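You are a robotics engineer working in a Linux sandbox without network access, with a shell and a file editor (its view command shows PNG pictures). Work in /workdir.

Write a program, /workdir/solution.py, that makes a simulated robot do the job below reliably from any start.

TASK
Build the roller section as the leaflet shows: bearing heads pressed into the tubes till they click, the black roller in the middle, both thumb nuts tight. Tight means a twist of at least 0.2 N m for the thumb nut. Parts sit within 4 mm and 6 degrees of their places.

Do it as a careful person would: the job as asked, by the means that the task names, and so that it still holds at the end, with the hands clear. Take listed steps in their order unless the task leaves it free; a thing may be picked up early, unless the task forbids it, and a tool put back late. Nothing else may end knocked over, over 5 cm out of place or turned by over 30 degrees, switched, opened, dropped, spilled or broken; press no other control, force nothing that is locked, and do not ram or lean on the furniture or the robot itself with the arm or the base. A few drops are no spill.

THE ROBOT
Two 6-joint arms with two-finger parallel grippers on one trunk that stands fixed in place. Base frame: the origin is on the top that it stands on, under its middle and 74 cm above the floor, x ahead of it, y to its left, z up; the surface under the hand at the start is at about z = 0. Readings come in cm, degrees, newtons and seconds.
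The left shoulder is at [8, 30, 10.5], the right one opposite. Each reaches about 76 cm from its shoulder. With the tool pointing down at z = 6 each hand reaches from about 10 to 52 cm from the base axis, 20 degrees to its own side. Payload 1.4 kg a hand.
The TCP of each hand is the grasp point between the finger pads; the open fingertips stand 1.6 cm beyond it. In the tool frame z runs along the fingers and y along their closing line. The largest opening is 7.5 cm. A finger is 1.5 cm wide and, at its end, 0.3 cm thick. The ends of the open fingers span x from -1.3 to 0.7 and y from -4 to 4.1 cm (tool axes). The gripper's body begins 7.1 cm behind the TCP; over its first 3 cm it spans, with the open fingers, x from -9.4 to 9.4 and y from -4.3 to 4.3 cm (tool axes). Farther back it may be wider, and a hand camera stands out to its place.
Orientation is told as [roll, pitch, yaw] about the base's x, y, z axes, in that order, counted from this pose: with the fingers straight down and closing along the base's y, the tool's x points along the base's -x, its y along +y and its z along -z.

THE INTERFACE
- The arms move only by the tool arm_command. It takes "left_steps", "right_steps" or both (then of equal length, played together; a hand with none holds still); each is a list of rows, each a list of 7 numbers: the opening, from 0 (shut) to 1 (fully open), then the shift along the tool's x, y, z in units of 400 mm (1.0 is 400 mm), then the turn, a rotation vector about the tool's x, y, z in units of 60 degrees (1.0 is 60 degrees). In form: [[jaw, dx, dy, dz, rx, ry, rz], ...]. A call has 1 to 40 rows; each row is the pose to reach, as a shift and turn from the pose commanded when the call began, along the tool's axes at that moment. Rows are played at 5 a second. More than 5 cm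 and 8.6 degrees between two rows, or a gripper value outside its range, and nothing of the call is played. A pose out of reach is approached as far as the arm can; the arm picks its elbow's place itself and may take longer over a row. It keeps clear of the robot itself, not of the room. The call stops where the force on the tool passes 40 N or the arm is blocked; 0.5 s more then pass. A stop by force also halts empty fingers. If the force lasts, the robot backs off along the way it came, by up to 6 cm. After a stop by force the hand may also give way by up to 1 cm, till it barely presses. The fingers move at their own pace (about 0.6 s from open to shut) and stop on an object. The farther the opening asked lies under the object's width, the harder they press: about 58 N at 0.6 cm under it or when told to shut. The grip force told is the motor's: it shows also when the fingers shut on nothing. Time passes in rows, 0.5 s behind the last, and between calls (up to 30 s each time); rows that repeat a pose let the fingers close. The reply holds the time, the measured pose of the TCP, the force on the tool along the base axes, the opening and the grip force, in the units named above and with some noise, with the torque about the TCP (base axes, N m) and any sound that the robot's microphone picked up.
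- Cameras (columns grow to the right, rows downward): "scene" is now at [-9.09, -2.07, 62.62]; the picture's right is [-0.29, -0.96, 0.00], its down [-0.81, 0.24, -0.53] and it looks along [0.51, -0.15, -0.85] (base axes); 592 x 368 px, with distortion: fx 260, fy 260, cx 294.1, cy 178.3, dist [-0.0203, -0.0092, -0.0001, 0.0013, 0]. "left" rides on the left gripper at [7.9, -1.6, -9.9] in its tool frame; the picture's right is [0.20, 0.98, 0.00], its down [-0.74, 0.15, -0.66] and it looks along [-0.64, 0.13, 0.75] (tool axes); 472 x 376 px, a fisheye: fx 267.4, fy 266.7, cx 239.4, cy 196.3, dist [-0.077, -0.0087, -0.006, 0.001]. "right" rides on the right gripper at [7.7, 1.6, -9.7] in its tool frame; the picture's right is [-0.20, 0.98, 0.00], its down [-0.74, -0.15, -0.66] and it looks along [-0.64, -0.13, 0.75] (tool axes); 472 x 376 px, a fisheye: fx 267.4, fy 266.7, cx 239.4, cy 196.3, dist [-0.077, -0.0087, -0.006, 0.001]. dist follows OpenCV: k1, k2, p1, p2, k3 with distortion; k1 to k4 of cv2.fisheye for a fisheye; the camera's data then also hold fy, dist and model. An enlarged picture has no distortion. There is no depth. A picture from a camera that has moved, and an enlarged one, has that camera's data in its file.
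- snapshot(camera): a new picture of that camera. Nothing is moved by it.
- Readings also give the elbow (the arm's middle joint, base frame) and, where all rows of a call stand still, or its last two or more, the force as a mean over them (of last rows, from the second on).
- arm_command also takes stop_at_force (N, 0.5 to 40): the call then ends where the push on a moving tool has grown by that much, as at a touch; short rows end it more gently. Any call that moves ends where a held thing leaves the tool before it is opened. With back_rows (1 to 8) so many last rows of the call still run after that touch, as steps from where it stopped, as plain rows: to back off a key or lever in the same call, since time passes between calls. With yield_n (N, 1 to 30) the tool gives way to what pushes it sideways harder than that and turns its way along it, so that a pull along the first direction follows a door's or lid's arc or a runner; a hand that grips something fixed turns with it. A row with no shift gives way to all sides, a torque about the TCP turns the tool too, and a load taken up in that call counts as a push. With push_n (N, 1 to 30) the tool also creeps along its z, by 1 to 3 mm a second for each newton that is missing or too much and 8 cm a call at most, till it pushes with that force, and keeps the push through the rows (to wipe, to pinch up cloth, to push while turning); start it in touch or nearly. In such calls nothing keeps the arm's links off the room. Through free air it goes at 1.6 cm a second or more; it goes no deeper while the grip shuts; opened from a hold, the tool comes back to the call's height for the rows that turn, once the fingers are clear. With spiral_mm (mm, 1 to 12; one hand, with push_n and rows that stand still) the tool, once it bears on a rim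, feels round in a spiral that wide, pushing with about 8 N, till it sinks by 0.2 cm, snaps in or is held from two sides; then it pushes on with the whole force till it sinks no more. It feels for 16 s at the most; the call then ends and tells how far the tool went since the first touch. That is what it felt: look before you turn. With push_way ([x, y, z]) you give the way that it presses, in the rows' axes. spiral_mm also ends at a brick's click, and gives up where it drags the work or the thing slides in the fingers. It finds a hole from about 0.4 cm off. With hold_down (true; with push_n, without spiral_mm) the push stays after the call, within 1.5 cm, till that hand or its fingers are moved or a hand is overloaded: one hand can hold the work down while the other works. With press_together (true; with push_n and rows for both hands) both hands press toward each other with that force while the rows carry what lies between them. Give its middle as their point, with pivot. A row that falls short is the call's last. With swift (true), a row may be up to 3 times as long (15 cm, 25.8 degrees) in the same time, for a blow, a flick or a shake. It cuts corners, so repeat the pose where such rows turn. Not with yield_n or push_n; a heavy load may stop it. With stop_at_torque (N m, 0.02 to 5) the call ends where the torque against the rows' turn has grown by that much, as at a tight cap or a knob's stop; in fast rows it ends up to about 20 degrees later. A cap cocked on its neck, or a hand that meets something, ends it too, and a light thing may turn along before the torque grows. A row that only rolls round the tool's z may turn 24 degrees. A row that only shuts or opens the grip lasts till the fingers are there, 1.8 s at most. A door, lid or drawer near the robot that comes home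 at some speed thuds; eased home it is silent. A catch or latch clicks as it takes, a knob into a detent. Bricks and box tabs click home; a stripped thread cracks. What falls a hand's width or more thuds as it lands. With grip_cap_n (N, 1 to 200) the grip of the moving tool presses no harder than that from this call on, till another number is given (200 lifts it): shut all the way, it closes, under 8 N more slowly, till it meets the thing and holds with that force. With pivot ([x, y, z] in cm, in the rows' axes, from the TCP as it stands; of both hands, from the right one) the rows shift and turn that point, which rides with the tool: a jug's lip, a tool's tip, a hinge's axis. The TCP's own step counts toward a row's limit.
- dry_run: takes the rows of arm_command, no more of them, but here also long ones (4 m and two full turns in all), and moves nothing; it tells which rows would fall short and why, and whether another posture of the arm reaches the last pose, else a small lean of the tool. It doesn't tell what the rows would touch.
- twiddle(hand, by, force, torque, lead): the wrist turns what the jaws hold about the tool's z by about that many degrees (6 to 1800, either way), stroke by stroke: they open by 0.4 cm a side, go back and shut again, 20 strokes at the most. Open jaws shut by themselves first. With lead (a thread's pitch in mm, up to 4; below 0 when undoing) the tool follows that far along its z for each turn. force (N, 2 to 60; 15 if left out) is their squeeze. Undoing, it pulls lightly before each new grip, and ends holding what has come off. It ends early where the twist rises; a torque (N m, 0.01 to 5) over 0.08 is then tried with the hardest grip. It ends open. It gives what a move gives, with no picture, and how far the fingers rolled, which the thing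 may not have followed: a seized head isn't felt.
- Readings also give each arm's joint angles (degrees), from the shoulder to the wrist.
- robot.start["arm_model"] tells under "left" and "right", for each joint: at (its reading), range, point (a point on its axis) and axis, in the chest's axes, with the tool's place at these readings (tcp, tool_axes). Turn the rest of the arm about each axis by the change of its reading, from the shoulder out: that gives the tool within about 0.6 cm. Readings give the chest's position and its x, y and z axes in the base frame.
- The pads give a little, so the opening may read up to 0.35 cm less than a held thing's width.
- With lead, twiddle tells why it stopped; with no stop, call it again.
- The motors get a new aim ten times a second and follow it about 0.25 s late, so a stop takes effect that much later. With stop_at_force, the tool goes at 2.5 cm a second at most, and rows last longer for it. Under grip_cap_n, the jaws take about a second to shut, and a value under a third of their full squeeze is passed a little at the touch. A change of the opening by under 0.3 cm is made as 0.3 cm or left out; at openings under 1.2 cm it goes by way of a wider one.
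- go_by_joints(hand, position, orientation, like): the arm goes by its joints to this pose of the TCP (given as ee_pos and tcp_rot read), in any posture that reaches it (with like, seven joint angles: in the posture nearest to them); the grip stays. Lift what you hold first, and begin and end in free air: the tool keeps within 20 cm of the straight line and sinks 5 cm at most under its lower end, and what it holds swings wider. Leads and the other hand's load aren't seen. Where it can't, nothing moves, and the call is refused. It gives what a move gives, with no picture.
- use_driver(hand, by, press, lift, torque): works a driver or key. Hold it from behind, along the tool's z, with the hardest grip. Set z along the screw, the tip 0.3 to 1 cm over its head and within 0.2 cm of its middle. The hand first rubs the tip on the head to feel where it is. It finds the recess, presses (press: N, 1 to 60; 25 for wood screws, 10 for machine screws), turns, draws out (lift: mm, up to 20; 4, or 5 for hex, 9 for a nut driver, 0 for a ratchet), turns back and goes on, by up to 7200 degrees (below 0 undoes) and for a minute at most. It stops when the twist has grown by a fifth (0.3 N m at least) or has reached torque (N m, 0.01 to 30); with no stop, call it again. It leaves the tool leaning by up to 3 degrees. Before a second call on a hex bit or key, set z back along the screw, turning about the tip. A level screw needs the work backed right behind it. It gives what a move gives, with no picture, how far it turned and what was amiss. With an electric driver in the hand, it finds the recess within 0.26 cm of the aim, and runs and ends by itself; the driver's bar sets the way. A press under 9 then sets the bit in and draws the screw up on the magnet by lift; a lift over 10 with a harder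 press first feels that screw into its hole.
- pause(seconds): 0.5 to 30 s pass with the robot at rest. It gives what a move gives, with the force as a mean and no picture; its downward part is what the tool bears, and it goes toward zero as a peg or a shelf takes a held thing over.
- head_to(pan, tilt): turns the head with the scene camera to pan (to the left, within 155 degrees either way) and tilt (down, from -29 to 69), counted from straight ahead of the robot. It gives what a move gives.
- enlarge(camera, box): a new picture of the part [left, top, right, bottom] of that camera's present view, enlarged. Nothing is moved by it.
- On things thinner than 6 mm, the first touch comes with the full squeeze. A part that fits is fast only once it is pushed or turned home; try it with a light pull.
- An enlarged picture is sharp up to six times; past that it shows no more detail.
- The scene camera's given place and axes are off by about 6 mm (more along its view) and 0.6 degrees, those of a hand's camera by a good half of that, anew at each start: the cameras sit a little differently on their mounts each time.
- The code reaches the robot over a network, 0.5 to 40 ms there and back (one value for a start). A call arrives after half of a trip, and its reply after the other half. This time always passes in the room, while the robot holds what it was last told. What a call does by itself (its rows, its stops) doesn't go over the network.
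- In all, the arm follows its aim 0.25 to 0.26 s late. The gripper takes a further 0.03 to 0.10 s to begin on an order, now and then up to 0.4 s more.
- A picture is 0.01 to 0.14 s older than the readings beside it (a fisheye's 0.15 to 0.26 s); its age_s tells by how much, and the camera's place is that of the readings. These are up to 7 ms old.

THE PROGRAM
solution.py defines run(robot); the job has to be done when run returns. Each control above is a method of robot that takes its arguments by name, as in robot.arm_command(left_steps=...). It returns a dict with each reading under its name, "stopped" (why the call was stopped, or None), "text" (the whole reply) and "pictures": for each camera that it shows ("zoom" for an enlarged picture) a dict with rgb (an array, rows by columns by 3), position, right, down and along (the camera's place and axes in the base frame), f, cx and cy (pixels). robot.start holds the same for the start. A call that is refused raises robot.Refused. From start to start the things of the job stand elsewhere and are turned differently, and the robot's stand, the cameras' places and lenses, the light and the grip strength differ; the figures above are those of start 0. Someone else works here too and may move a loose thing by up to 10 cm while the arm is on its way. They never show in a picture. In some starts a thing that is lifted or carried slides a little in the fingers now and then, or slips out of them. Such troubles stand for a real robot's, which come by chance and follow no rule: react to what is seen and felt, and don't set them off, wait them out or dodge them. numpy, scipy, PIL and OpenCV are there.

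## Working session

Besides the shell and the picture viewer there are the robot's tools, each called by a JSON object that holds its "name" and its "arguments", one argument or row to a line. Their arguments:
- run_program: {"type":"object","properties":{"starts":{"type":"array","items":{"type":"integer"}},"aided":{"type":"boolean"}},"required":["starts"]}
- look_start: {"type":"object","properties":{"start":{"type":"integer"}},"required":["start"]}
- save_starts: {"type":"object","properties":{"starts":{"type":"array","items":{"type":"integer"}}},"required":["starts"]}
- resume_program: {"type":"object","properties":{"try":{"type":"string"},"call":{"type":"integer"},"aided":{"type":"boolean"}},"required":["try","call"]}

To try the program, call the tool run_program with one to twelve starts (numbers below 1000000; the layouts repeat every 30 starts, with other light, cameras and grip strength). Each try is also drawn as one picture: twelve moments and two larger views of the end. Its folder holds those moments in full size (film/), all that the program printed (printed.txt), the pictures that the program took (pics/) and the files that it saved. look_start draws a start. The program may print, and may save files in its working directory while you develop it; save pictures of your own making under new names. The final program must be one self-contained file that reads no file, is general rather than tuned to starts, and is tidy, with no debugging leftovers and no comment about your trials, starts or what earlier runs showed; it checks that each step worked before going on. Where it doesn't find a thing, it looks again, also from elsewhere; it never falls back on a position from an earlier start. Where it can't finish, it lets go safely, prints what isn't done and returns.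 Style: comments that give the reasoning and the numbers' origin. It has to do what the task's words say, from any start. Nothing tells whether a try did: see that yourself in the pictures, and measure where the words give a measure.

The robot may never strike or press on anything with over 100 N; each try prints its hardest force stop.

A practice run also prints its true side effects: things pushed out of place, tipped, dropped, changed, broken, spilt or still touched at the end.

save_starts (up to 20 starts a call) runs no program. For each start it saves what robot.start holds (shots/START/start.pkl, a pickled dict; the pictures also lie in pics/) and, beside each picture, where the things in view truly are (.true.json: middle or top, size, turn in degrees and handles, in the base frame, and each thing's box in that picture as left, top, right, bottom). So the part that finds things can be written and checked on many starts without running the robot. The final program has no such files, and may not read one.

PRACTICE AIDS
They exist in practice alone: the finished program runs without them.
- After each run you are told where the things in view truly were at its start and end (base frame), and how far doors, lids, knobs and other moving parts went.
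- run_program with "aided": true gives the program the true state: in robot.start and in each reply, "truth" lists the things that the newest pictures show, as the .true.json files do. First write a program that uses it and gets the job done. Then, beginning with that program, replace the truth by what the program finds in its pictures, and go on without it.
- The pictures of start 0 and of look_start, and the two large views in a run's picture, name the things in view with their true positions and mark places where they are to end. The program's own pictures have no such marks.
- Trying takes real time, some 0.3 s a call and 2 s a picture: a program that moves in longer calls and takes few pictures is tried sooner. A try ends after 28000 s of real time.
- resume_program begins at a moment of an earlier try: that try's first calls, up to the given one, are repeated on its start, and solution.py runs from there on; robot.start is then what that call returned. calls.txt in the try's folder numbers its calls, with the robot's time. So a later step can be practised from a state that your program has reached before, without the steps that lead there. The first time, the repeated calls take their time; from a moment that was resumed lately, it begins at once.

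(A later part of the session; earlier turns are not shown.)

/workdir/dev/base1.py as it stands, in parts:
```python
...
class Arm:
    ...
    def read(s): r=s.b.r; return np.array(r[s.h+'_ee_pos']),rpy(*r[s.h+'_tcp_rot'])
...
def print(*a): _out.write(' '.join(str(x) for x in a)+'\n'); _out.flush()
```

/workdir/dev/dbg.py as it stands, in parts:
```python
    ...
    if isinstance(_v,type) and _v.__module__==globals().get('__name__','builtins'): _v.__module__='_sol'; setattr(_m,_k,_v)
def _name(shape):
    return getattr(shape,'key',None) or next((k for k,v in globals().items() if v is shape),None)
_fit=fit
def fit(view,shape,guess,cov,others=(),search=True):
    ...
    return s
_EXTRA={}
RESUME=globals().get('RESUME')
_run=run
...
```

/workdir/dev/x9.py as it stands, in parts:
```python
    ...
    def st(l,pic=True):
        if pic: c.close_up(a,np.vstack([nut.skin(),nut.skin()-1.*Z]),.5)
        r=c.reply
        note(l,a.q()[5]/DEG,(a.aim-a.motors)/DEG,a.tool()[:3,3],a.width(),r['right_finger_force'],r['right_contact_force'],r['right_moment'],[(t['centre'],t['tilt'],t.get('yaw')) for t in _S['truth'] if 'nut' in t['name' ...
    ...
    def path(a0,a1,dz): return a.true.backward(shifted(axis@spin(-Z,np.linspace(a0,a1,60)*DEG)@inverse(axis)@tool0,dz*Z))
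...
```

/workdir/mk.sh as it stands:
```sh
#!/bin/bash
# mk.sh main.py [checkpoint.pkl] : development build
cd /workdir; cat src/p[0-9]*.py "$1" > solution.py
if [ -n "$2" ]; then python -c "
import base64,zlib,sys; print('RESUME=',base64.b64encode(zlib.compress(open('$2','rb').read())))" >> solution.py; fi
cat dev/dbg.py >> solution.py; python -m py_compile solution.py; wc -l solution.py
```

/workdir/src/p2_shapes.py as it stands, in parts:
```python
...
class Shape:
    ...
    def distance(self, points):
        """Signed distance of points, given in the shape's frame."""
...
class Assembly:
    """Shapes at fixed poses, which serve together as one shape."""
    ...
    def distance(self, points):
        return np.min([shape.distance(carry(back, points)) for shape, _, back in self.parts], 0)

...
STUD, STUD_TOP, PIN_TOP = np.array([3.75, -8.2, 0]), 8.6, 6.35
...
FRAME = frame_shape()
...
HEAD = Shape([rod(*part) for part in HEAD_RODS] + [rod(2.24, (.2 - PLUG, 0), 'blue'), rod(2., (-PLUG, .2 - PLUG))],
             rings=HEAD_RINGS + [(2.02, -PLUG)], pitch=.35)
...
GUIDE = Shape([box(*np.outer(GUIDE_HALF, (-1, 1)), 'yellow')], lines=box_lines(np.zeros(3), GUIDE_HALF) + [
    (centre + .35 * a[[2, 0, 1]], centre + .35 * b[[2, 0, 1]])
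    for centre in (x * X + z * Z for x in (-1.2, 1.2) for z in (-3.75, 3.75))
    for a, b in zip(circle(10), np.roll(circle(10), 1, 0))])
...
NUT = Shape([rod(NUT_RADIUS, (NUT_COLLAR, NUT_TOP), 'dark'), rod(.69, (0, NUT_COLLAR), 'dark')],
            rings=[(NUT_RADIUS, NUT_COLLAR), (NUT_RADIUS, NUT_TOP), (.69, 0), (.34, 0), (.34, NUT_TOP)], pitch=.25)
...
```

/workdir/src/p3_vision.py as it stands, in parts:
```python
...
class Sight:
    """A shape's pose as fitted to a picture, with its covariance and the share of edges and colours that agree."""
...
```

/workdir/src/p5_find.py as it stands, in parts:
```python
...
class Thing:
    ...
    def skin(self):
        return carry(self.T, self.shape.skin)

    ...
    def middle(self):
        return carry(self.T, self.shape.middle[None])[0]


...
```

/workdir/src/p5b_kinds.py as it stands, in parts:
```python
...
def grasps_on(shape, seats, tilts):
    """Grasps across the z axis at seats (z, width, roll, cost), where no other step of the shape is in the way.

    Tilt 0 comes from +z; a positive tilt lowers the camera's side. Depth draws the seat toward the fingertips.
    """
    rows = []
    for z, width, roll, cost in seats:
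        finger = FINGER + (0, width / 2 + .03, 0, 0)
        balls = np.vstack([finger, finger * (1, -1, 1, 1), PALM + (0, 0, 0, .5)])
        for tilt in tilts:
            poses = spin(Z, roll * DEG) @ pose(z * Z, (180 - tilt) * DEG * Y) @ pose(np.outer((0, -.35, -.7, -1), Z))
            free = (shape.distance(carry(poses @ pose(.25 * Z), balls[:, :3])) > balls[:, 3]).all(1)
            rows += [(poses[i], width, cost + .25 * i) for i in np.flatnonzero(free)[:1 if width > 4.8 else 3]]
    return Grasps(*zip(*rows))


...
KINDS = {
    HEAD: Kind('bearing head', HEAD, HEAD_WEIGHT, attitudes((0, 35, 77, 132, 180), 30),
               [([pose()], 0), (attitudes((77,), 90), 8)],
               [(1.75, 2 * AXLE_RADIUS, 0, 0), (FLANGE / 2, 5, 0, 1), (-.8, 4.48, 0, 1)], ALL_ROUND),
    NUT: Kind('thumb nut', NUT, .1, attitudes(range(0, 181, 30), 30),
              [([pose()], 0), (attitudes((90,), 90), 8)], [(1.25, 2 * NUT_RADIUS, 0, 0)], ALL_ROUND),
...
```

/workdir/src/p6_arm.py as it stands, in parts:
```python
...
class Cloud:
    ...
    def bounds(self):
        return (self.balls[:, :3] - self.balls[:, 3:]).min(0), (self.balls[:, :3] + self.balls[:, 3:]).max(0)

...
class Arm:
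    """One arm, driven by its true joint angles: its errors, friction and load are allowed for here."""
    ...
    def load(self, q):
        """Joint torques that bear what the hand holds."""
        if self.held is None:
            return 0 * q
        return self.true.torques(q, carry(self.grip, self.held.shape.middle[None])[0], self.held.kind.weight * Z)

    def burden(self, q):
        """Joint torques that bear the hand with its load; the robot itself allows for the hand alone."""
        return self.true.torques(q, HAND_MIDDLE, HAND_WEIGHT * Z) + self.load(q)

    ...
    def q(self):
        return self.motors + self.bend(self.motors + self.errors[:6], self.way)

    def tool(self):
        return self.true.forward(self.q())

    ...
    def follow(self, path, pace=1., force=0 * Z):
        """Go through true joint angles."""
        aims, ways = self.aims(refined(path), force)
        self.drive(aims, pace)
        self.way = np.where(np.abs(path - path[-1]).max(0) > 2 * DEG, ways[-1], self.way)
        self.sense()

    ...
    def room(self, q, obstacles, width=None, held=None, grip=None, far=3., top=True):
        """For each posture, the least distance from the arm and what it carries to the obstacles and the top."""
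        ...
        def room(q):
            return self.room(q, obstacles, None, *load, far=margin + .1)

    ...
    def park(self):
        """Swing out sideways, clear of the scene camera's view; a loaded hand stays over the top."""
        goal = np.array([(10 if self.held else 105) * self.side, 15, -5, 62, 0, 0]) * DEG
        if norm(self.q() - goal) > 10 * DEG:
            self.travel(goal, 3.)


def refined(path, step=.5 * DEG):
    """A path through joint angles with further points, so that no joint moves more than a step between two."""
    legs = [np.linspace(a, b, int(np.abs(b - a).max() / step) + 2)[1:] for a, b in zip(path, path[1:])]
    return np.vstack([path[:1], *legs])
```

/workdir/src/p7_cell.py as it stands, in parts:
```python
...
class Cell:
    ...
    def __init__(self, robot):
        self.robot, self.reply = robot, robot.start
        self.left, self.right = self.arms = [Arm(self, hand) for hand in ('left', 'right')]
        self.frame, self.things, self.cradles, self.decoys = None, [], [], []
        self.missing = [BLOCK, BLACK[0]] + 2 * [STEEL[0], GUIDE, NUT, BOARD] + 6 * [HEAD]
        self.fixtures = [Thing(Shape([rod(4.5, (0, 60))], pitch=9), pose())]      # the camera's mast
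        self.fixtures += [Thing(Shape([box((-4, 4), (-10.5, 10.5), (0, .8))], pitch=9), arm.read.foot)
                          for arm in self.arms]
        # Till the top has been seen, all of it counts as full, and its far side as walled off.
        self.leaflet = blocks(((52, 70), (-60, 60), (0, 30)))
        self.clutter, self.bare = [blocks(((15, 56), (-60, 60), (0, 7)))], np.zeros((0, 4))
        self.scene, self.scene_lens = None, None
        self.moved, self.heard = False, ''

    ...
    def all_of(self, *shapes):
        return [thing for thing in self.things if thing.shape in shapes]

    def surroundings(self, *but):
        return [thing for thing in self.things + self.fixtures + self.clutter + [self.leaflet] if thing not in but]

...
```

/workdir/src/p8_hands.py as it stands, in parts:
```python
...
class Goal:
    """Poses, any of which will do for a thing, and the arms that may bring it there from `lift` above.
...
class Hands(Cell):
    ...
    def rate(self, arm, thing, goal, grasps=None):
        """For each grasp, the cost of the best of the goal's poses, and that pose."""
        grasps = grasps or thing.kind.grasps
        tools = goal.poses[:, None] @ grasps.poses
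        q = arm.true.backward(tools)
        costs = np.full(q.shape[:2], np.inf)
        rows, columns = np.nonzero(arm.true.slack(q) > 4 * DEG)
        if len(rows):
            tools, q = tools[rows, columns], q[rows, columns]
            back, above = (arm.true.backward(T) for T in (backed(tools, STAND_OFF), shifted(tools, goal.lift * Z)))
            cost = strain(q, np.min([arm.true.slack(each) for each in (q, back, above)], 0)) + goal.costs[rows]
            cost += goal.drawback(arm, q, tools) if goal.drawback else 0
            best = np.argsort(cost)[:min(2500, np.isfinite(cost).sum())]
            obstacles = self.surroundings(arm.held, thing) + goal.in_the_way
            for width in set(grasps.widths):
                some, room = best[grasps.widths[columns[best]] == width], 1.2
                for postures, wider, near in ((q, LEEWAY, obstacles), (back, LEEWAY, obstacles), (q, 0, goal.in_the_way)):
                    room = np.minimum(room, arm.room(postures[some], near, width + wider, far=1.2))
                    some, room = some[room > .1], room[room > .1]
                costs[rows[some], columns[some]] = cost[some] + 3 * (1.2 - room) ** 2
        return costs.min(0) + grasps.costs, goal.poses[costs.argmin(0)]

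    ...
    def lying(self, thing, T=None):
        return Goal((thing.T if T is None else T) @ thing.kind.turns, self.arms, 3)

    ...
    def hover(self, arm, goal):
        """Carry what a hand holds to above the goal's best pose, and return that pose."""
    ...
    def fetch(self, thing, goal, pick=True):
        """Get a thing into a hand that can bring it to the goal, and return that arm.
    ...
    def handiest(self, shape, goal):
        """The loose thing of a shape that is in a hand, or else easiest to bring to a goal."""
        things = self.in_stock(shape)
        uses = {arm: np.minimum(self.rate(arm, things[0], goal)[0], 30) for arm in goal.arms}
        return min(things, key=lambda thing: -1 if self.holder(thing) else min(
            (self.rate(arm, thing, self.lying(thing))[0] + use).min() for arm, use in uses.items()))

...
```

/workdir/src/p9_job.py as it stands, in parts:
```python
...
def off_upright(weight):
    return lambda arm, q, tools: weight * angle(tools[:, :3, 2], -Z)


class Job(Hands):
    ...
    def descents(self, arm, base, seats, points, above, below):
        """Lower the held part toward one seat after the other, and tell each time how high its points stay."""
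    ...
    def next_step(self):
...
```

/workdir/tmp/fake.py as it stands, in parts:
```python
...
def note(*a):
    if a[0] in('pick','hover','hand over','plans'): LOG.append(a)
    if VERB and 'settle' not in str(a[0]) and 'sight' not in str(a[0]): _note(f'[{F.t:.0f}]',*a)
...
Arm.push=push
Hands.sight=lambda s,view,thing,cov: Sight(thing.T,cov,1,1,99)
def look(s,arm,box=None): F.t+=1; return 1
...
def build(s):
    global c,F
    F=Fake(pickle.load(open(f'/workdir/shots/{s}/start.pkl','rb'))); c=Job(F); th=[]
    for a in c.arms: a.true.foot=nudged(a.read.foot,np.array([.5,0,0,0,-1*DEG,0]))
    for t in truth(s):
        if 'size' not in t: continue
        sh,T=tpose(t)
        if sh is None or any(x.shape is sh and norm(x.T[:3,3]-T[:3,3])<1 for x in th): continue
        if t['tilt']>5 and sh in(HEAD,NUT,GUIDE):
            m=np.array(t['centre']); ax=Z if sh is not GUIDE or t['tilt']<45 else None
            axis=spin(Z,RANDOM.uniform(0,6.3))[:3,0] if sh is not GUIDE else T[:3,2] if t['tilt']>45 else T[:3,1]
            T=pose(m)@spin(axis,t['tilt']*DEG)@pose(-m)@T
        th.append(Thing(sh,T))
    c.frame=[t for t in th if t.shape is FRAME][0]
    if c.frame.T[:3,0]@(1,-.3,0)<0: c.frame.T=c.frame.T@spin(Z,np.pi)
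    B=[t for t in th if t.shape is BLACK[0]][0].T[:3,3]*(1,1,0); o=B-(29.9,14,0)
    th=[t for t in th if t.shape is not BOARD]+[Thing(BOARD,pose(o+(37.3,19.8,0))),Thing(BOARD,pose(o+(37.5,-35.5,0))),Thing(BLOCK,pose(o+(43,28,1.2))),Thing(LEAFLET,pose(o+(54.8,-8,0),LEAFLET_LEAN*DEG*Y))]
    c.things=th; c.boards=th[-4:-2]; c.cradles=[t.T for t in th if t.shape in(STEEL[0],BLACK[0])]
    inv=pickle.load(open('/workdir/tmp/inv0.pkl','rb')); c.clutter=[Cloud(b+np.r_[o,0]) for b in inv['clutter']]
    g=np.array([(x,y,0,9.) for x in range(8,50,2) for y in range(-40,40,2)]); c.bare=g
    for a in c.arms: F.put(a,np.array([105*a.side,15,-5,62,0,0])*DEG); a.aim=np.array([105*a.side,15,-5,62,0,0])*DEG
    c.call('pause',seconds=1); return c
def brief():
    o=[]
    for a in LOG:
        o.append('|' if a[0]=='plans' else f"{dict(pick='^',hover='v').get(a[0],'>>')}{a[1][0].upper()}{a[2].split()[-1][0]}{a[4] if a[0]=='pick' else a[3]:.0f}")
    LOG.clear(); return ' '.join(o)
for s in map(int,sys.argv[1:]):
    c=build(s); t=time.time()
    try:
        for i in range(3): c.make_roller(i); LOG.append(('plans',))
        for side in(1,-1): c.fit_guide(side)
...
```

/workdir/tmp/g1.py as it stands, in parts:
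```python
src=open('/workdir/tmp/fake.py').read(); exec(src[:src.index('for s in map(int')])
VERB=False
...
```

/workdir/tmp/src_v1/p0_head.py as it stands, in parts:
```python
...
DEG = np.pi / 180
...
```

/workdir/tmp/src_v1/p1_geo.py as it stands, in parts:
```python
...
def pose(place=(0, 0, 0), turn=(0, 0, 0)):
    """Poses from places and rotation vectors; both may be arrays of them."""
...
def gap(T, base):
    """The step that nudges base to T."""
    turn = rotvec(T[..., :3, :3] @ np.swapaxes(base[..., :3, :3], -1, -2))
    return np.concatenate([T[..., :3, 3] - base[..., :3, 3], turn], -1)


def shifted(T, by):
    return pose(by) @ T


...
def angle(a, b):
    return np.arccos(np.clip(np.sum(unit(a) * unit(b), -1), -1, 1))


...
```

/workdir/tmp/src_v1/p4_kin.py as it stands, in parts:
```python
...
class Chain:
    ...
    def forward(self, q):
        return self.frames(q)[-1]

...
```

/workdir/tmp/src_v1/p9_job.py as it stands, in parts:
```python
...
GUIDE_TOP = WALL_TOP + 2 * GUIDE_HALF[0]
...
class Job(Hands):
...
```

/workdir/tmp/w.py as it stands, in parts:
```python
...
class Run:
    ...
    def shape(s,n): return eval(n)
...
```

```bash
                print(f'clearing up: {setback}')
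        return None


def run(robot):
    job = Job(robot)
    job.build()
    view = job.wind_up()
    if job.done < len(STEPS):
        print('Not done:', ', '.join(step[0] for step in STEPS[job.done:]))
    elif view is None or not job.stands(view, job.frame, 3):
        print('All steps were done, but the last look does not confirm the result.')
    else:
        print('The roller section is built.')
EOF
python - <<'EOF'
import re
def sub(f,a,b,n=1):
    s=open(f).read(); assert s.count(a)>=1,(f,a); open(f,'w').write(s.replace(a,b) if n==0 else s.replace(a,b,n))
p2,p3,p5b,p6,p7='src/p2_shapes.py','src/p3_vision.py','src/p5b_kinds.py','src/p6_arm.py','src/p7_cell.py'
sub(p2,"""        self.middle, self.size = (self.low + self.high) / 2, norm(self.high - self.low)

    def _surface""","""        self.middle, self.size = (self.low + self.high) / 2, norm(self.high - self.low)
        self.ends = np.array([self.low, self.high]) * Z

    def _surface""")
sub(p2,"for shape, T, *_ in parts]","for shape, T in parts]")
sub(p3,"""        self.score = edges + .5 * min(colour, .8)
""","""        self.score = edges + .5 * min(colour, .8)
        self.clear = self.score > SURE or edges > .6        # from close by, steel takes the colour of what it mirrors
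""")
sub(p3,"""class Sight:""","""SURE = .9      # a match of the right thing scores 1 to 1.4, a chance one seldom reaches this


class Sight:""")
sub(p7,"""SURE = .9      # a match of the right thing scores 1 to 1.4, a chance one seldom reaches this
""","")
sub(p5b,'''    """A sort of loose part: its weight, the ways it may lie, its turns onto itself about z, and its grasps."""

    def __init__(self, name, shape, weight, ways, seats, tilts, turn_step=15):
        self.name, self.weight, self.ways = name, weight, ways
''','''    """A sort of loose part: its weight, the ways it may lie, its turns onto itself about z, and its grasps.

    `rests` are the ways in which it may be put down on the bare top, each with a cost if it could roll.
    """

    def __init__(self, name, shape, weight, ways, rests, seats, tilts, turn_step=15):
        self.name, self.weight, self.ways, self.rests = name, weight, ways, rests
''')
sub(p5b,"attitudes((0, 35, 77, 132, 180), 30),\n","attitudes((0, 35, 77, 132, 180), 30),\n               [([pose()], 0), (attitudes((77,), 90), 8)],\n")
sub(p5b,"attitudes(range(0, 181, 30), 30), [(1.25","attitudes(range(0, 181, 30), 30),\n              [([pose()], 0), (attitudes((90,), 90), 8)], [(1.25")
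sub(p5b,"attitudes((90,), 3, 180, (0, 90)),\n","attitudes((90,), 3, 180, (0, 90)), [(attitudes((90,), 45, 180), 0)],\n")
sub(p5b,"360 if heads == 1 else 180),\n","360 if heads == 1 else 180),\n                            [(attitudes((90,), 90), 6)],\n")
sub(p6,"""    def balls(self):
        return self.true.balls(self.q(), self.width())
""","""    def has_lost(self):
        return self.width() < self.held_width - .5

    def balls(self):
        return self.true.balls(self.q(), self.width())
""")
sub(p6,"except self.cell.robot.Refused:","except Setback:")
sub(p7,"""        reply = getattr(self.robot, name)(**arguments)
""","""        try:
            reply = getattr(self.robot, name)(**arguments)
        except self.robot.Refused as refusal:
            raise Setback(f'{name} was refused: {refusal}') from refusal
""")
s=open(p7).read()
i=s.index("    def in_stock(self"); j=s.index("    def map_top(self")
s=s[:i]+s[j:]; open(p7,'w').write(s)
sub(p7,"""                    set_down(thing, view.T[:3, 3], self.all_of(BOARD))
                    return True
        return False
""","""                    set_down(thing, view.T[:3, 3], self.all_of(BOARD))
                    found = thing
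                if found:
                    return found
        return None
""")
sub(p7,"""                view = self.close_up(arm, patch, 4)
""","""                view, found = self.close_up(arm, patch, 4), None
""")
sub(p7,"""            if thing is not self.frame and not self.holder(thing) and not self.stands(view, thing):
                self.lose(thing)
""","""            in_view = not self.holder(thing) and view.shows(thing.T, thing.shape.skin, []).mean() > .7
            if thing is not self.frame and in_view and not self.stands(view, thing):
                self.lose(thing)
""")
sub(p7,"""        self.map_top(view)
""","""        if not any(arm.held for arm in self.arms):      # a loaded hand hides some of the top
            self.map_top(view)
""")
sub(p7,"self.stands(view, self.frame, .4)","self.stands(view, self.frame, .25)")
sub(p7,"""        ends = np.array([thing.shape.low, thing.shape.high]) * (Z if thing.kind else 1)
""","""        ends = thing.shape.ends if thing.kind else np.array([thing.shape.low, thing.shape.high])
""")
sub('src/p9_job.py',"        self.done = 0\n","        self.done, self.setbacks = 0, 0\n")
EOF
grep -n "def look_around" -A16 src/p7_cell.py; cat tmp/w.py
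```

```text
208:    def look_around(self, shape, places):
209-        """Search for a missing part from above, with a hand's camera, at one place after the other."""
210-        for place in np.array(places, float):
211-            arm = min(self.arms, key=lambda arm: norm(place - arm.true.foot[:3, 3]) + 25 * bool(arm.held))
212-            patch = place + 9 * circle(8)
213-            postures = self.vantages(arm, patch, (24, 34), 40 * DEG)
214-            if len(postures):
215-                self.travel(arm, postures[norm(postures - arm.q()).argmin()])
216-                view, found = self.close_up(arm, patch, 4), None
217-                for thing in self.find_missing(view, [shape]):
218-                    set_down(thing, view.T[:3, 3], self.all_of(BOARD))
219-                    found = thing
220-                if found:
221-                    return found
222-        return None
223-
224-    def map_top(self, view):
import sys,pickle,json,time,glob
for f in sorted(glob.glob('/workdir/src/p[0-9]*.py')): exec(compile(open(f).read(),f,'exec'))
src=open('/workdir/tmp/v.py').read(); exec(src[src.index('np.set_print'):])
def note(*a): print(*[f'{x:.2f}' if isinstance(x,(float,np.floating)) else x for x in a])
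class Run:
    def __init__(s,name):
        s.dir=glob.glob(f'/workdir/runs/{name}*')[0] if not glob.glob(f'/workdir/runs/{name}') else f'/workdir/runs/{name}'; d=pickle.load(open(s.dir+'/dbg.pkl','rb')); s.__dict__.update(d); s.start=int(s.dir.split('start')[1].split('_')[0])
    def picture(s,i):
        p=dict(s.views[i][0]); n=p['rgb']
        f=s.dir+'/'+n if isinstance(n,str) else sorted((f for f in glob.glob(f'{s.dir}/pics/*.png') if '/000_' not in f),key=lambda f:int(f.split('/')[-1].split('_')[0]))[n-1]
        p['rgb']=cv2.imread(f)[...,::-1].copy(); return p
    def view(s,i): return View(s.picture(i),*s.views[i][1:])
    def start_reply(s):
        r=dict(s.log[0][2]); r['pictures']={c:dict(p,rgb=np.zeros(p['rgb'],np.uint8)) for c,p in r['pictures'].items()}; return r
    def cell(s):
        class R: start=s.start_reply(); Refused=KeyError
        return Cell(R)
    def shape(s,n): return eval(n)
    def show(s,f,size=450,**k):
        v=s.view(f['view']); return overlay(v,[(s.shape(f['shape']),f['T'])],others=[O(s.shape(n),T) for n,T in f['others'] if n],size=size,label=f"{f['n']} {f['shape']} {f['edges']:.2f} {f['colour']:.2f} {f['count']}",**k)
def tiles_of(d,first=0,n=8):
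    fs=sorted(glob.glob(d+'/pics/*_zoom.png'),key=lambda f:int(f.split('/')[-1].split('_')[0]))[first:first+n]
    return [dict(json.load(open(f[:-3]+'json')),rgb=cv2.imread(f)[...,::-1].copy()) for f in fs]
def surveys(names):
    for name in names:
        d=f'/workdir/runs/{name}'; t=tiles_of(d); R=Run(name); yield R.start,View(stitched(t),camera_pose(t[0]),R.views[0][2])
SURVEYS=['013_start0','013_start2','013_start8','013_start14','013_start17','013_start18','012_start13']
```

```bash
cd /workdir; python - <<'EOF'
def sub(f,a,b):
    s=open(f).read(); assert a in s,(f,a); open(f,'w').write(s.replace(a,b,1))
sub('dev/dbg.py',"""def _name(shape):
""","""def _name(shape):
    if isinstance(shape,Assembly): return f'ASM({len(shape.parts)-1})'
""")
sub('dev/dbg.py',"_EXTRA={}\n","""_EXTRA={'follow':[]}
_follow=Arm.follow
def _f(s,path,pace=1.,force=0*Z):
    w0=s.way.copy(); _follow(s,path,pace,force); q=s.q()
    _EXTRA['follow'].append(dict(n=_S['n'],hand=s.hand,q0=path[0],goal=path[-1],q=q,way=s.way.copy(),way0=w0,burden=s.burden(q),load=s.load(q),lag=s.aim-s.motors,trim=s.trim.copy(),pace=pace,force=force,sure=s.aim_sure,
        held=s.held.name if s.held else '',miss=gap(s.true.forward(q),s.true.forward(path[-1])),last=path[-1]-refined(path)[-4:][0],by=_sys._getframe(1).f_code.co_name))
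Arm.follow=_f
""")
open('tmp/w.py','a').write("\ndef ASM(n): return Assembly([(FRAME,pose())]+[st[1:] for st in STEPS[:n]])\n")
f='tmp/fake.py'
sub(f,"if a[0] in('pick','hover','hand over','plans')","if a[0] in('pick','hover','hand over','plans','strokes')")
sub(f,"Hands.sight=lambda s,view,thing,cov: Sight(thing.T,cov,1,1,99)","""Cell.sight=lambda s,view,thing,cov: Sight(thing.T,cov,1,1,99)
def lay_nut(s,shape,seat):
    seat = shifted(seat, (STUD_TOP - NUT_DROP - GUIDE_TOP) * Z)
    goal = Goal(s.frame.T @ seat @ KINDS[shape].turns, s.arms, NUT_DROP + 1.2, off_upright(6))
    arm = s.fetch(s.handiest(shape, goal), goal); s.hover(arm, goal); LOG.append(('pick',arm.hand,'deg',0,angle(arm.tool()[:3,2],-Z)/DEG))
    next(s.descents(arm, s.frame, [seat], np.zeros((1, 3)), NUT_DROP + .3, -0.)); return arm
Job.lay_nut=lay_nut
def stroke(s,arm,path,drags):
    arm.follow(path[:3]); s.held=None; return 2,True
Job.stroke=stroke
_ps=Job.plan_strokes
def ps(s,nut,T,arms):
    for a in arms: F.w[a.hand]=2.62
    return _ps(s,nut,T,arms)
Job.plan_strokes=ps""")
sub(f,"c.things=th; c.boards=th[-4:-2];","c.things=th; c.missing=[]; c.leaflet=th.pop();")
sub(f,"""        o.append('|' if a[0]=='plans' else""","""        if a[0]=='strokes': o.append(f'@{a[1][0].upper()}{a[2]:.0f}/{a[3]:.0f}'); continue
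        o.append('|' if a[0]=='plans' else""")
s=open(f).read(); i=s.index("        for i in range(3): c.make_roller"); j=s.index("        e='ok'")
open(f,'w').write(s[:i]+"""        while c.done<7:
            c.next_step(); LOG.append(('plans',))
            for a in c.arms: a.park()
"""+s[j:])
EOF
export OMP_NUM_THREADS=1; (timeout 560 python tmp/fake.py 0 2 6 8 > tmp/o1.txt 2>&1 &  timeout 560 python tmp/fake.py 12 13 17 14 > tmp/o2.txt 2>&1; wait); cat tmp/o1.txt tmp/o2.txt
```

```text
0 SETBACK no hand can get at the thumb nut sim 678 cpu 40 | ^Rh1 ^Lt2 vLt2 vRh1 | vLt4 ^Rh1 ^Lt2 vLt1 vRh3 vLt3 ^Lt2 vLt2 | | ^Rh1 ^Lt3 vLt2 vRh1 | vLt4 ^Rh1 ^Lt2 vLt1 vRh3 vLt2 ^Lt1 vLt1 | | ^Rh1 ^Lt2 vLt2 vRh1 | vLt4 ^Rh1 ^Lt2 vLt1 vRh3 vLt4 | ^Rg3 vRg1 | ^Rg4 vRg1 | ^Rn4 vRn4 ^Rd40 @R212/5 @R212/5 |
2 SETBACK no hand can get at the side guide sim 608 cpu 50 | ^Rh1 ^Lt2 vLt2 vRh2 | vLt4 ^Rh1 ^Lt3 vLt0 vRh3 vLt4 ^Lt2 vLt2 | | ^Rh1 ^Lt2 vLt2 vRh2 | vLt2 ^Rh1 ^Lt2 vLt0 vRh3 vLt3 ^Rt2 vRt1 | | ^Rh1 ^Lt2 vLt2 vRh2 | vLt2 ^Rh1 ^Lt2 vLt0 vRh3 vLt2 ^Lt2 vLt1 | ^Rg1 vRg1 |
6 SETBACK no hand can get at the thumb nut sim 666 cpu 51 | ^Rh1 ^Lt2 vLt2 vRh2 | vLt3 ^Rh1 ^Lt2 vLt1 vRh3 vLt3 ^Lt2 vLt1 | | ^Rh1 ^Lt3 vLt2 vRh2 | vLt3 ^Rh1 ^Lt2 vLt1 vRh3 vLt2 ^Lt1 vLt0 | | ^Rh1 ^Lt2 vLt2 vRh2 | vLt3 ^Rh1 ^Lt2 vLt1 vRh3 vLt2 ^Lt1 vLt0 | ^Rg4 vRg1 | ^Rg4 vRg1 | ^Ln3 vLn8
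8 ok sim 798 cpu 58 | ^Rh1 ^Lt4 vLt2 vRh2 | vLt7 ^Rh1 ^Lt2 vLt2 vRh3 vLt2 ^Rt1 vRt1 | | ^Rh1 ^Lt1 vLt2 vRh2 | vLt3 ^Rh1 ^Lt2 vLt1 vRh3 vLt3 ^Rt1 vRt1 | | ^Rh1 ^Lt2 vLt2 vRh2 | vLt3 ^Rh1 ^Lt3 vLt1 vRh3 vLt2 ^Rt1 vRt0 | ^Rg2 vRg1 | ^Rg4 vRg1 | ^Rn4 vRn3 ^Rd30 @R244/0 @R244/0 | ^Ln4 vLn2 ^Ld20 @R240/0 @R240/0 |
12 ok sim 746 cpu 63 | ^Rh1 ^Lt1 vLt2 vRh1 | vLt2 ^Rh1 ^Lt2 vLt0 vRh3 vLt3 ^Lt2 vLt1 | | ^Rh1 ^Lt1 vLt2 vRh1 | vLt2 ^Rh1 ^Lt2 vLt0 vRh3 vLt2 ^Lt1 vLt1 | | ^Rh1 ^Lt2 vLt2 vRh1 | vLt2 ^Rh1 ^Lt2 vLt0 vRh3 vLt3 | ^Rg4 vRg1 | ^Rg5 vRg1 | ^Ln4 vLn4 ^Ld30 @R132/15 @R132/15 | ^Ln3 vLn1 ^Ld10 @L236/5 @L236/5 |
13 ok sim 798 cpu 63 | ^Rh1 ^Lt2 vLt1 vRh2 | vLt2 ^Rh1 ^Lt2 vLt0 vRh3 vLt3 ^Rt1 vRt1 | | ^Rh1 ^Lt1 vLt1 vRh2 | vLt2 ^Rh1 ^Lt2 vLt0 vRh3 vLt2 ^Rt1 vRt1 | | ^Rh1 ^Lt2 vLt1 vRh2 | vLt2 ^Rh1 ^Lt2 vLt0 vRh3 vLt2 ^Lt1 vLt0 | ^Rg4 vRg1 | ^Rg5 vRg1 | ^Ln3 vLn2 ^Ld20 @R244/0 @R244/0 | ^Ln4 vLn3 ^Ld30 @R116/20 @R116/20 |
17 SETBACK no hand can get at the side guide sim 589 cpu 52 | ^Rh1 ^Lt2 vLt2 vRh2 | vLt3 ^Rh1 ^Lt2 vLt1 vRh3 vLt3 ^Lt2 vLt1 | | ^Rh1 ^Lt1 vLt2 vRh2 | vLt3 ^Rh1 ^Lt2 vLt1 vRh3 vLt2 ^Lt2 vLt1 | | ^Rh1 ^Lt2 vLt2 vRh2 | vLt3 ^Rh1 ^Lt2 vLt1 vRh3 vLt2 | ^Rg4 vRg1 |
14 SETBACK no hand can get at the thumb nut sim 704 cpu 53 | ^Rh1 ^Lt4 vLt2 vRh2 | vLt8 ^Rh1 ^Lt3 vLt1 vRh3 vLt4 ^Rt1 vRt1 | | ^Rh1 ^Lt1 vLt3 vRh2 | vLt4 ^Rh1 ^Lt3 vLt1 vRh3 vLt4 ^Rt1 vRt1 | | ^Rh1 ^Lt1 vLt3 vRh2 | vLt4 ^Rh1 ^Lt3 vLt1 vRh3 vLt4 | ^Rg1 vRg1 | ^Rg4 vRg1 | ^Ln3 vLn2 ^Ld20 @R252/0 @R252/0 |
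```

```bash
cd /workdir; cat > tmp/g1.py <<'EOF'
src=open('/workdir/tmp/fake.py').read(); exec(src[:src.index('for s in map(int')])
VERB=False
for s in map(int,sys.argv[1:]):
    c=build(s)
    for t in c.all_of(NUT,GUIDE,HEAD):
        p={a.hand:c.rate(a,t,c.lying(t))[0].min() for a in c.arms}
        if min(p.values())>4:
            print(s,t.name,t.middle(),t.T[:3,2],t.T[:3,0],p)
            for o in c.surroundings(t):
                d=o.distance(t.skin()).min()
                if d<2: print('     ',o.name if isinstance(o,Thing) else 'cloud',np.mean(o.bounds(),0),round(d,2))
EOF
OMP_NUM_THREADS=1 python tmp/g1.py 0 2 6 14 17; python - <<'EOF'
import json
for s in (0,2,6,14,17):
    d=json.load(open(f'/workdir/shots/{s}/pics/000_scene.true.json'))
    d=d if isinstance(d,list) else d.get('things',d)
    print(s,[(t['name'][-12:],t.get('centre'),t.get('tilt')) for t in d if 'nut' in t['name'] or 'guide' in t['name']])
EOF
```

```text
0 thumb nut [28.9 34.   1.2] [-0.64  0.54  0.54] [0.73 0.22 0.64] {'left': np.float64(inf), 'right': np.float64(inf)}
      frame [37.3 19.8  0.6] -0.27
2 side guide [ 23.3 -36.8   1.2] [-0. -1.  0.] [0. 0. 1.] {'left': np.float64(inf), 'right': np.float64(inf)}
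      frame [ 37.3 -34.5   0.6] 0.1
2 thumb nut [40.6 37.9  0.9] [ 0.  0. -1.] [-0.97 -0.25 -0.  ] {'left': np.float64(inf), 'right': np.float64(inf)}
      cloud [51.3 56.5  0. ] 0.85
14 thumb nut [23.  22.9  1.3] [ 0.23 -0.87  0.44] [ 0.96  0.14 -0.23] {'left': np.float64(inf), 'right': np.float64(inf)}
      frame [37.5 15.2  0.6] 0.14
17 side guide [ 35.2 -36.9   0.9] [0.02 1.   0.  ] [ 1.   -0.02 -0.  ] {'left': np.float64(inf), 'right': np.float64(inf)}
      side guide [ 28.3 -25.6   2.4] -0.15
      frame [ 37.4 -20.5   0.6] -0.45
17 thumb nut [22.8 46.4  1.1] [ 0.08 -0.74  0.67] [ 1.    0.03 -0.08] {'left': np.float64(inf), 'right': np.float64(inf)}
      frame [37.2 34.8  0.6] 0.09
0 [('side guide', [29.4, -40.9, 2.4], 0), ('side guide', [37.9, -50.7, 2.1], 10), ('thumb nut', [28.9, 34.0, 1.2], 57), ('thumb nut', [30.1, 24.5, 2.1], 0)]
2 [('side guide', [48.5, -40.6, 2.4], 0), ('side guide', [23.3, -36.8, 1.2], 0), ('thumb nut', [40.6, 37.9, 0.9], 180), ('thumb nut', [33.1, 25.3, 2.1], 0)]
6 [('side guide', [33.0, -40.7, 2.4], 0), ('side guide', [35.4, -52.1, 1.2], 0), ('thumb nut', [27.9, 32.7, 2.1], 0), ('thumb nut', [28.4, 26.5, 2.1], 0)]
14 [('side guide', [38.0, -45.7, 2.4], 0), ('side guide', [34.7, -55.8, 2.1], 10), ('thumb nut', [23.0, 22.9, 1.3], 64), ('thumb nut', [36.5, 21.0, 2.1], 0)]
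17 [('side guide', [28.3, -25.6, 2.4], 0), ('side guide', [35.2, -36.9, 0.9], 90), ('thumb nut', [22.8, 46.4, 1.1], 48), ('thumb nut', [30.5, 39.5, 2.1], 0)]
```

View /workdir/runs/013_start2/survey0.png

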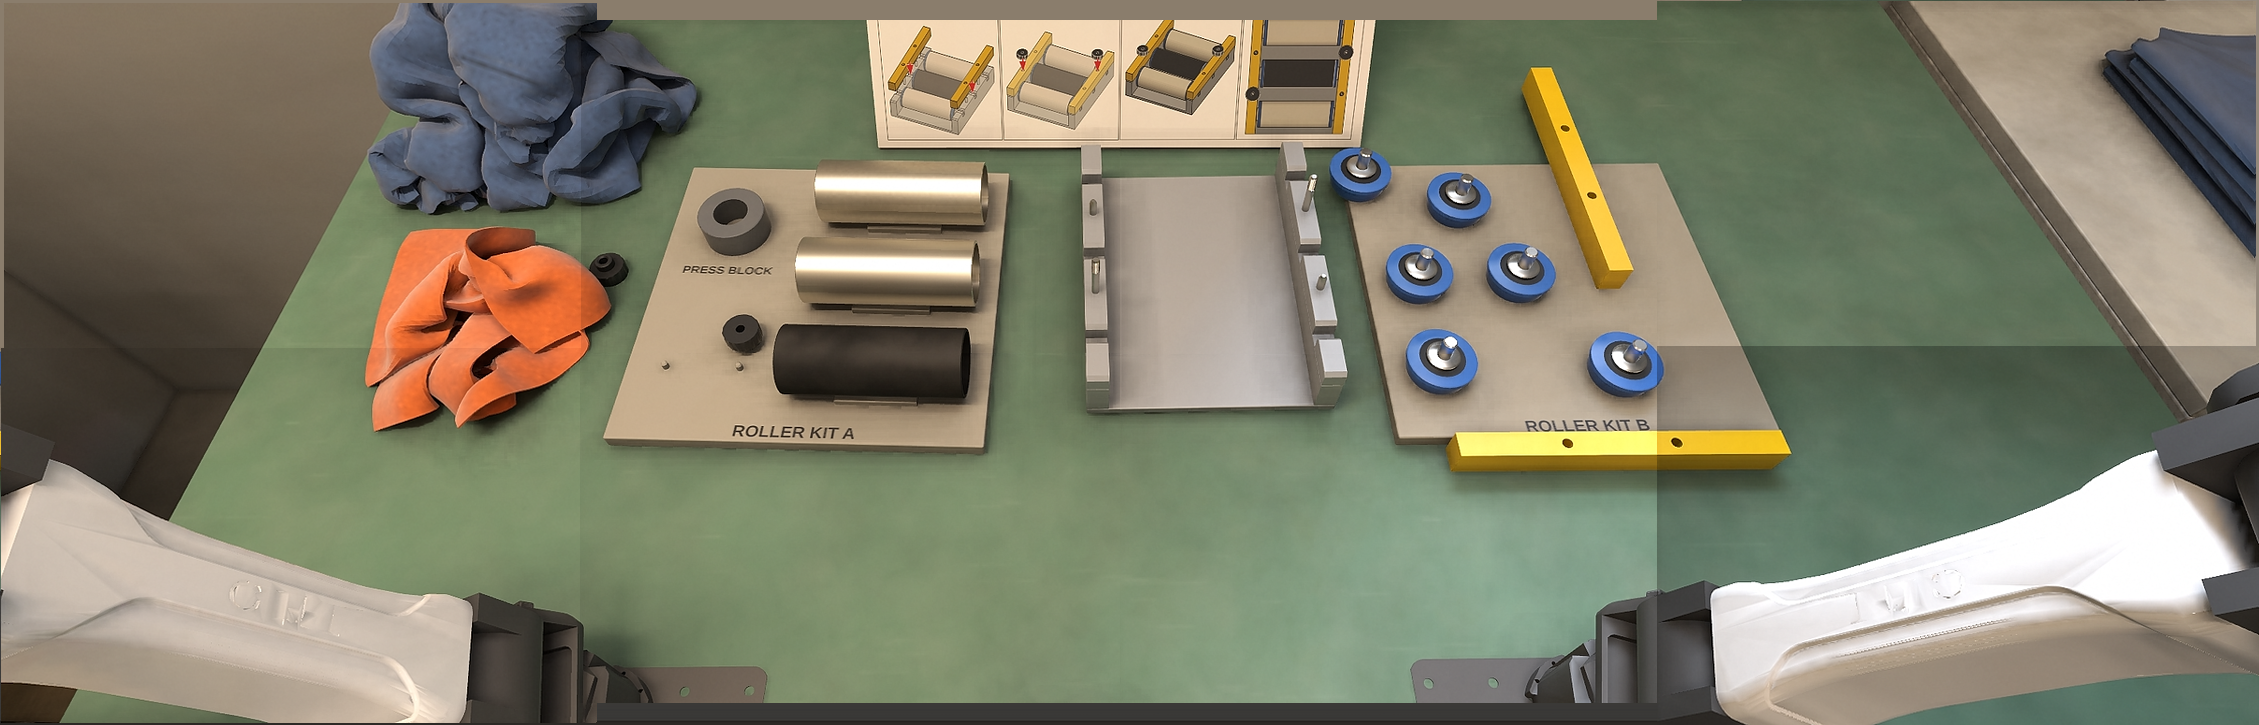

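```bash
cd /workdir; python - <<'EOF'
def sub(f,a,b):
    s=open(f).read(); assert a in s,(f,a); open(f,'w').write(s.replace(a,b,1))
f='src/p5b_kinds.py'
sub(f,'''    """Grasps across the z axis at seats (z, width, roll, cost), where no other step of the shape is in the way.

    Tilt 0 comes from +z; a positive tilt lowers the camera's side. Depth draws the seat toward the fingertips.
    """
    rows = []
    for z, width, roll, cost in seats:
''','''    """Grasps across the z axis at seats (z, width, roll, cost), where no other step of the shape is in the way.

    Tilt 0 comes from +z; a positive tilt lowers the camera's side. A narrow thing may be held nearer to the
    fingertips, which are 1.6 cm beyond the TCP; these have to pass the axis of a round one.
    """
    rows, depths = [], np.array([0, .35, .7, 1, 1.3] + [1.6, 2] * (not shape.round.any()))
    for z, width, roll, cost in seats:
''')
sub(f,"pose(np.outer((0, -.35, -.7, -1), Z))","pose(np.outer(-depths, Z))")
sub(f,"rows += [(poses[i], width, cost + .25 * i) for i in np.flatnonzero(free)[:1 if width > 4.8 else 3]]",
      "rows += [(poses[i], width, cost + .8 * depths[i] ** 2) for i in np.flatnonzero(free)[:1 if width > 4.8 else None]]")
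f='src/p8_hands.py'
sub(f,"""                    some, room = some[room > .1], room[room > .1]
""","""                    some, room = some[room > least_room], room[room > least_room]
""")
sub(f,"""            obstacles = self.surroundings(arm.held, thing) + goal.in_the_way
""","""            obstacles = self.surroundings(arm.held, thing) + goal.in_the_way
            least_room = .1 - .1 * self.setbacks      # a finger that brushes something is better than giving up
""")
sub(f,"best = np.argsort(cost)[:min(2500, np.isfinite(cost).sum())]","best = np.argsort(cost)[:min(3500, np.isfinite(cost).sum())]")
sub('src/p9_job.py',"self.done, self.setbacks = 0, 0","self.done = 0")
sub('src/p7_cell.py',"self.moved, self.heard = False, ''","self.moved, self.heard, self.setbacks = False, '', 0")
EOF
cat tmp/f3.py; OMP_NUM_THREADS=1 python tmp/g1.py 0 2 6 14 17; ls runs | tr '\n' ' '
```

```text
exec(open('/workdir/tmp/w.py').read())
ims=[]; TR=[]
def true_error(thing,T=None):
    m=thing.middle(); n={'steel tube':'steel','black tube':'rubber'}.get(thing.name,thing.name)
    c=[t for t in TR if n in t['name'] and 'centre' in t]
    if not c: return ''
    t=min(c,key=lambda t:norm(np.array(t['centre'])-m)); return f"{(m-t['centre']).round(1)} t{t['tilt']}/{angle(thing.T[:3,2],Z)/DEG:.0f}"
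_n=note
def note(*a): pass
for name in sys.argv[2:]:
    name=SURVEYS[int(name)] if name.isdigit() else name; (s,v),=surveys([name]); R=Run(name); c=R.cell(); c.survey=lambda:v; t=time.time(); TR=truth(s)
    c.take_stock(); e={id(t):true_error(t) for t in c.things}
    print('==',s,f'{time.time()-t:.0f}s missing',[KINDS[k].name if k in KINDS else 'board' if k is BOARD else 'block' for k in c.missing],'leaflet',c.leaflet.shape is LEAFLET,'cradles',len(c.cradles),'frame',e[id(c.frame)],'boards',[(round(t.score,2),t.T[:2,3].round(1).tolist()) for t in c.all_of(BOARD,BLOCK)])
    print('   ','; '.join(f"{t.name.split()[-1]} {t.score:.2f} {e[id(t)]}" for t in c.things if t.kind and (t.score<1.05 or norm(np.array(e[id(t)].split(']')[0][1:].split(),float))>1.0)),flush=True)
    im=drawballs(v,np.vstack([k.balls for k in c.clutter]))
    for th in c.things+[c.leaflet]:
        for p in v.project(th.T,th.shape.skin if th is c.leaflet else v.edges(th.shape,th.T)[0]): cv2.circle(im,(int(p[0]),int(p[1])),2,(255,0,255),-1)
    for p in v.project(pose(),c.bare[c.bare[:,3]>4,:3]): cv2.circle(im,(int(p[0]),int(p[1])),3,(255,255,255),-1)
    ims.append(cv2.resize(im,None,fx=.42,fy=.42,interpolation=cv2.INTER_AREA))
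sheet(ims,cols=1,out=f'/workdir/tmp/m{sys.argv[1]}.png')
0 thumb nut [28.9 34.   1.2] [-0.64  0.54  0.54] [0.73 0.22 0.64] {'left': np.float64(4.271854842359824), 'right': np.float64(inf)}
      frame [37.3 19.8  0.6] -0.27
2 side guide [ 23.3 -36.8   1.2] [-0. -1.  0.] [0. 0. 1.] {'left': np.float64(inf), 'right': np.float64(5.3234504064319434)}
      frame [ 37.3 -34.5   0.6] 0.1
2 thumb nut [40.6 37.9  0.9] [ 0.  0. -1.] [-0.97 -0.25 -0.  ] {'left': np.float64(4.153659697065846), 'right': np.float64(inf)}
      cloud [51.3 56.5  0. ] 0.85
002_start1 003_start0 004_start0 005_start0 006_start0 007_start0 007_start11 007_start5 008_start0 009_start0 009_start5 010_start0 011_start0 012_start0 012_start13 013_start0 013_start14 013_start17 013_start18 013_start2 013_start8 014_start0 015_start0 015_start1 016_start0 017_start0 018_start0 019_start0 019_start11 019_start6 020_start0 021_start0 022_start0 023_start0 024_start0 025_start0 026_start0 
```

```bash
cd /workdir; export OMP_NUM_THREADS=1; (timeout 560 python tmp/fake.py 0 2 > tmp/o1.txt 2>&1 &  timeout 560 python tmp/fake.py 17 14 > tmp/o2.txt 2>&1; wait); cat tmp/o1.txt tmp/o2.txt | sed 's/|.*| ^\(.\)g\([0-9]*\) v\(.\)g\([0-9]*\) | ^/... ^/' ; : > dev/x0.py; ./mk.sh dev/x0.py; python -m pyflakes solution.py 2>/dev/null | head
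```

```text
0 ok sim 739 cpu 47 ... ^Rn3 vRn4 ^Rd40 @R212/5 @R212/5 | ^Ln7 vLn2 ^Ld20 @L156/10 @L156/10 |
2 ok sim 804 cpu 59 ... ^Rn4 vRn4 ^Rd40 @R236/5 @R236/5 | ^Ln4 >>Ln5 vRn2 ^Rd20 @R160/10 @R160/10 |
17 ok sim 775 cpu 64 ... ^Rg3 >>Rg2 vLg1 | ^Ln2 vLn2 ^Ld20 @L136/20 @L136/20 | ^Ln5 vLn1 ^Ld10 @L240/0 @L240/0 |
14 ok sim 778 cpu 62 ... ^Ln2 vLn2 ^Ld20 @R252/0 @R252/0 | ^Rn5 vRn3 ^Rd20 @R244/0 @R244/0 |
2238 solution.py
```

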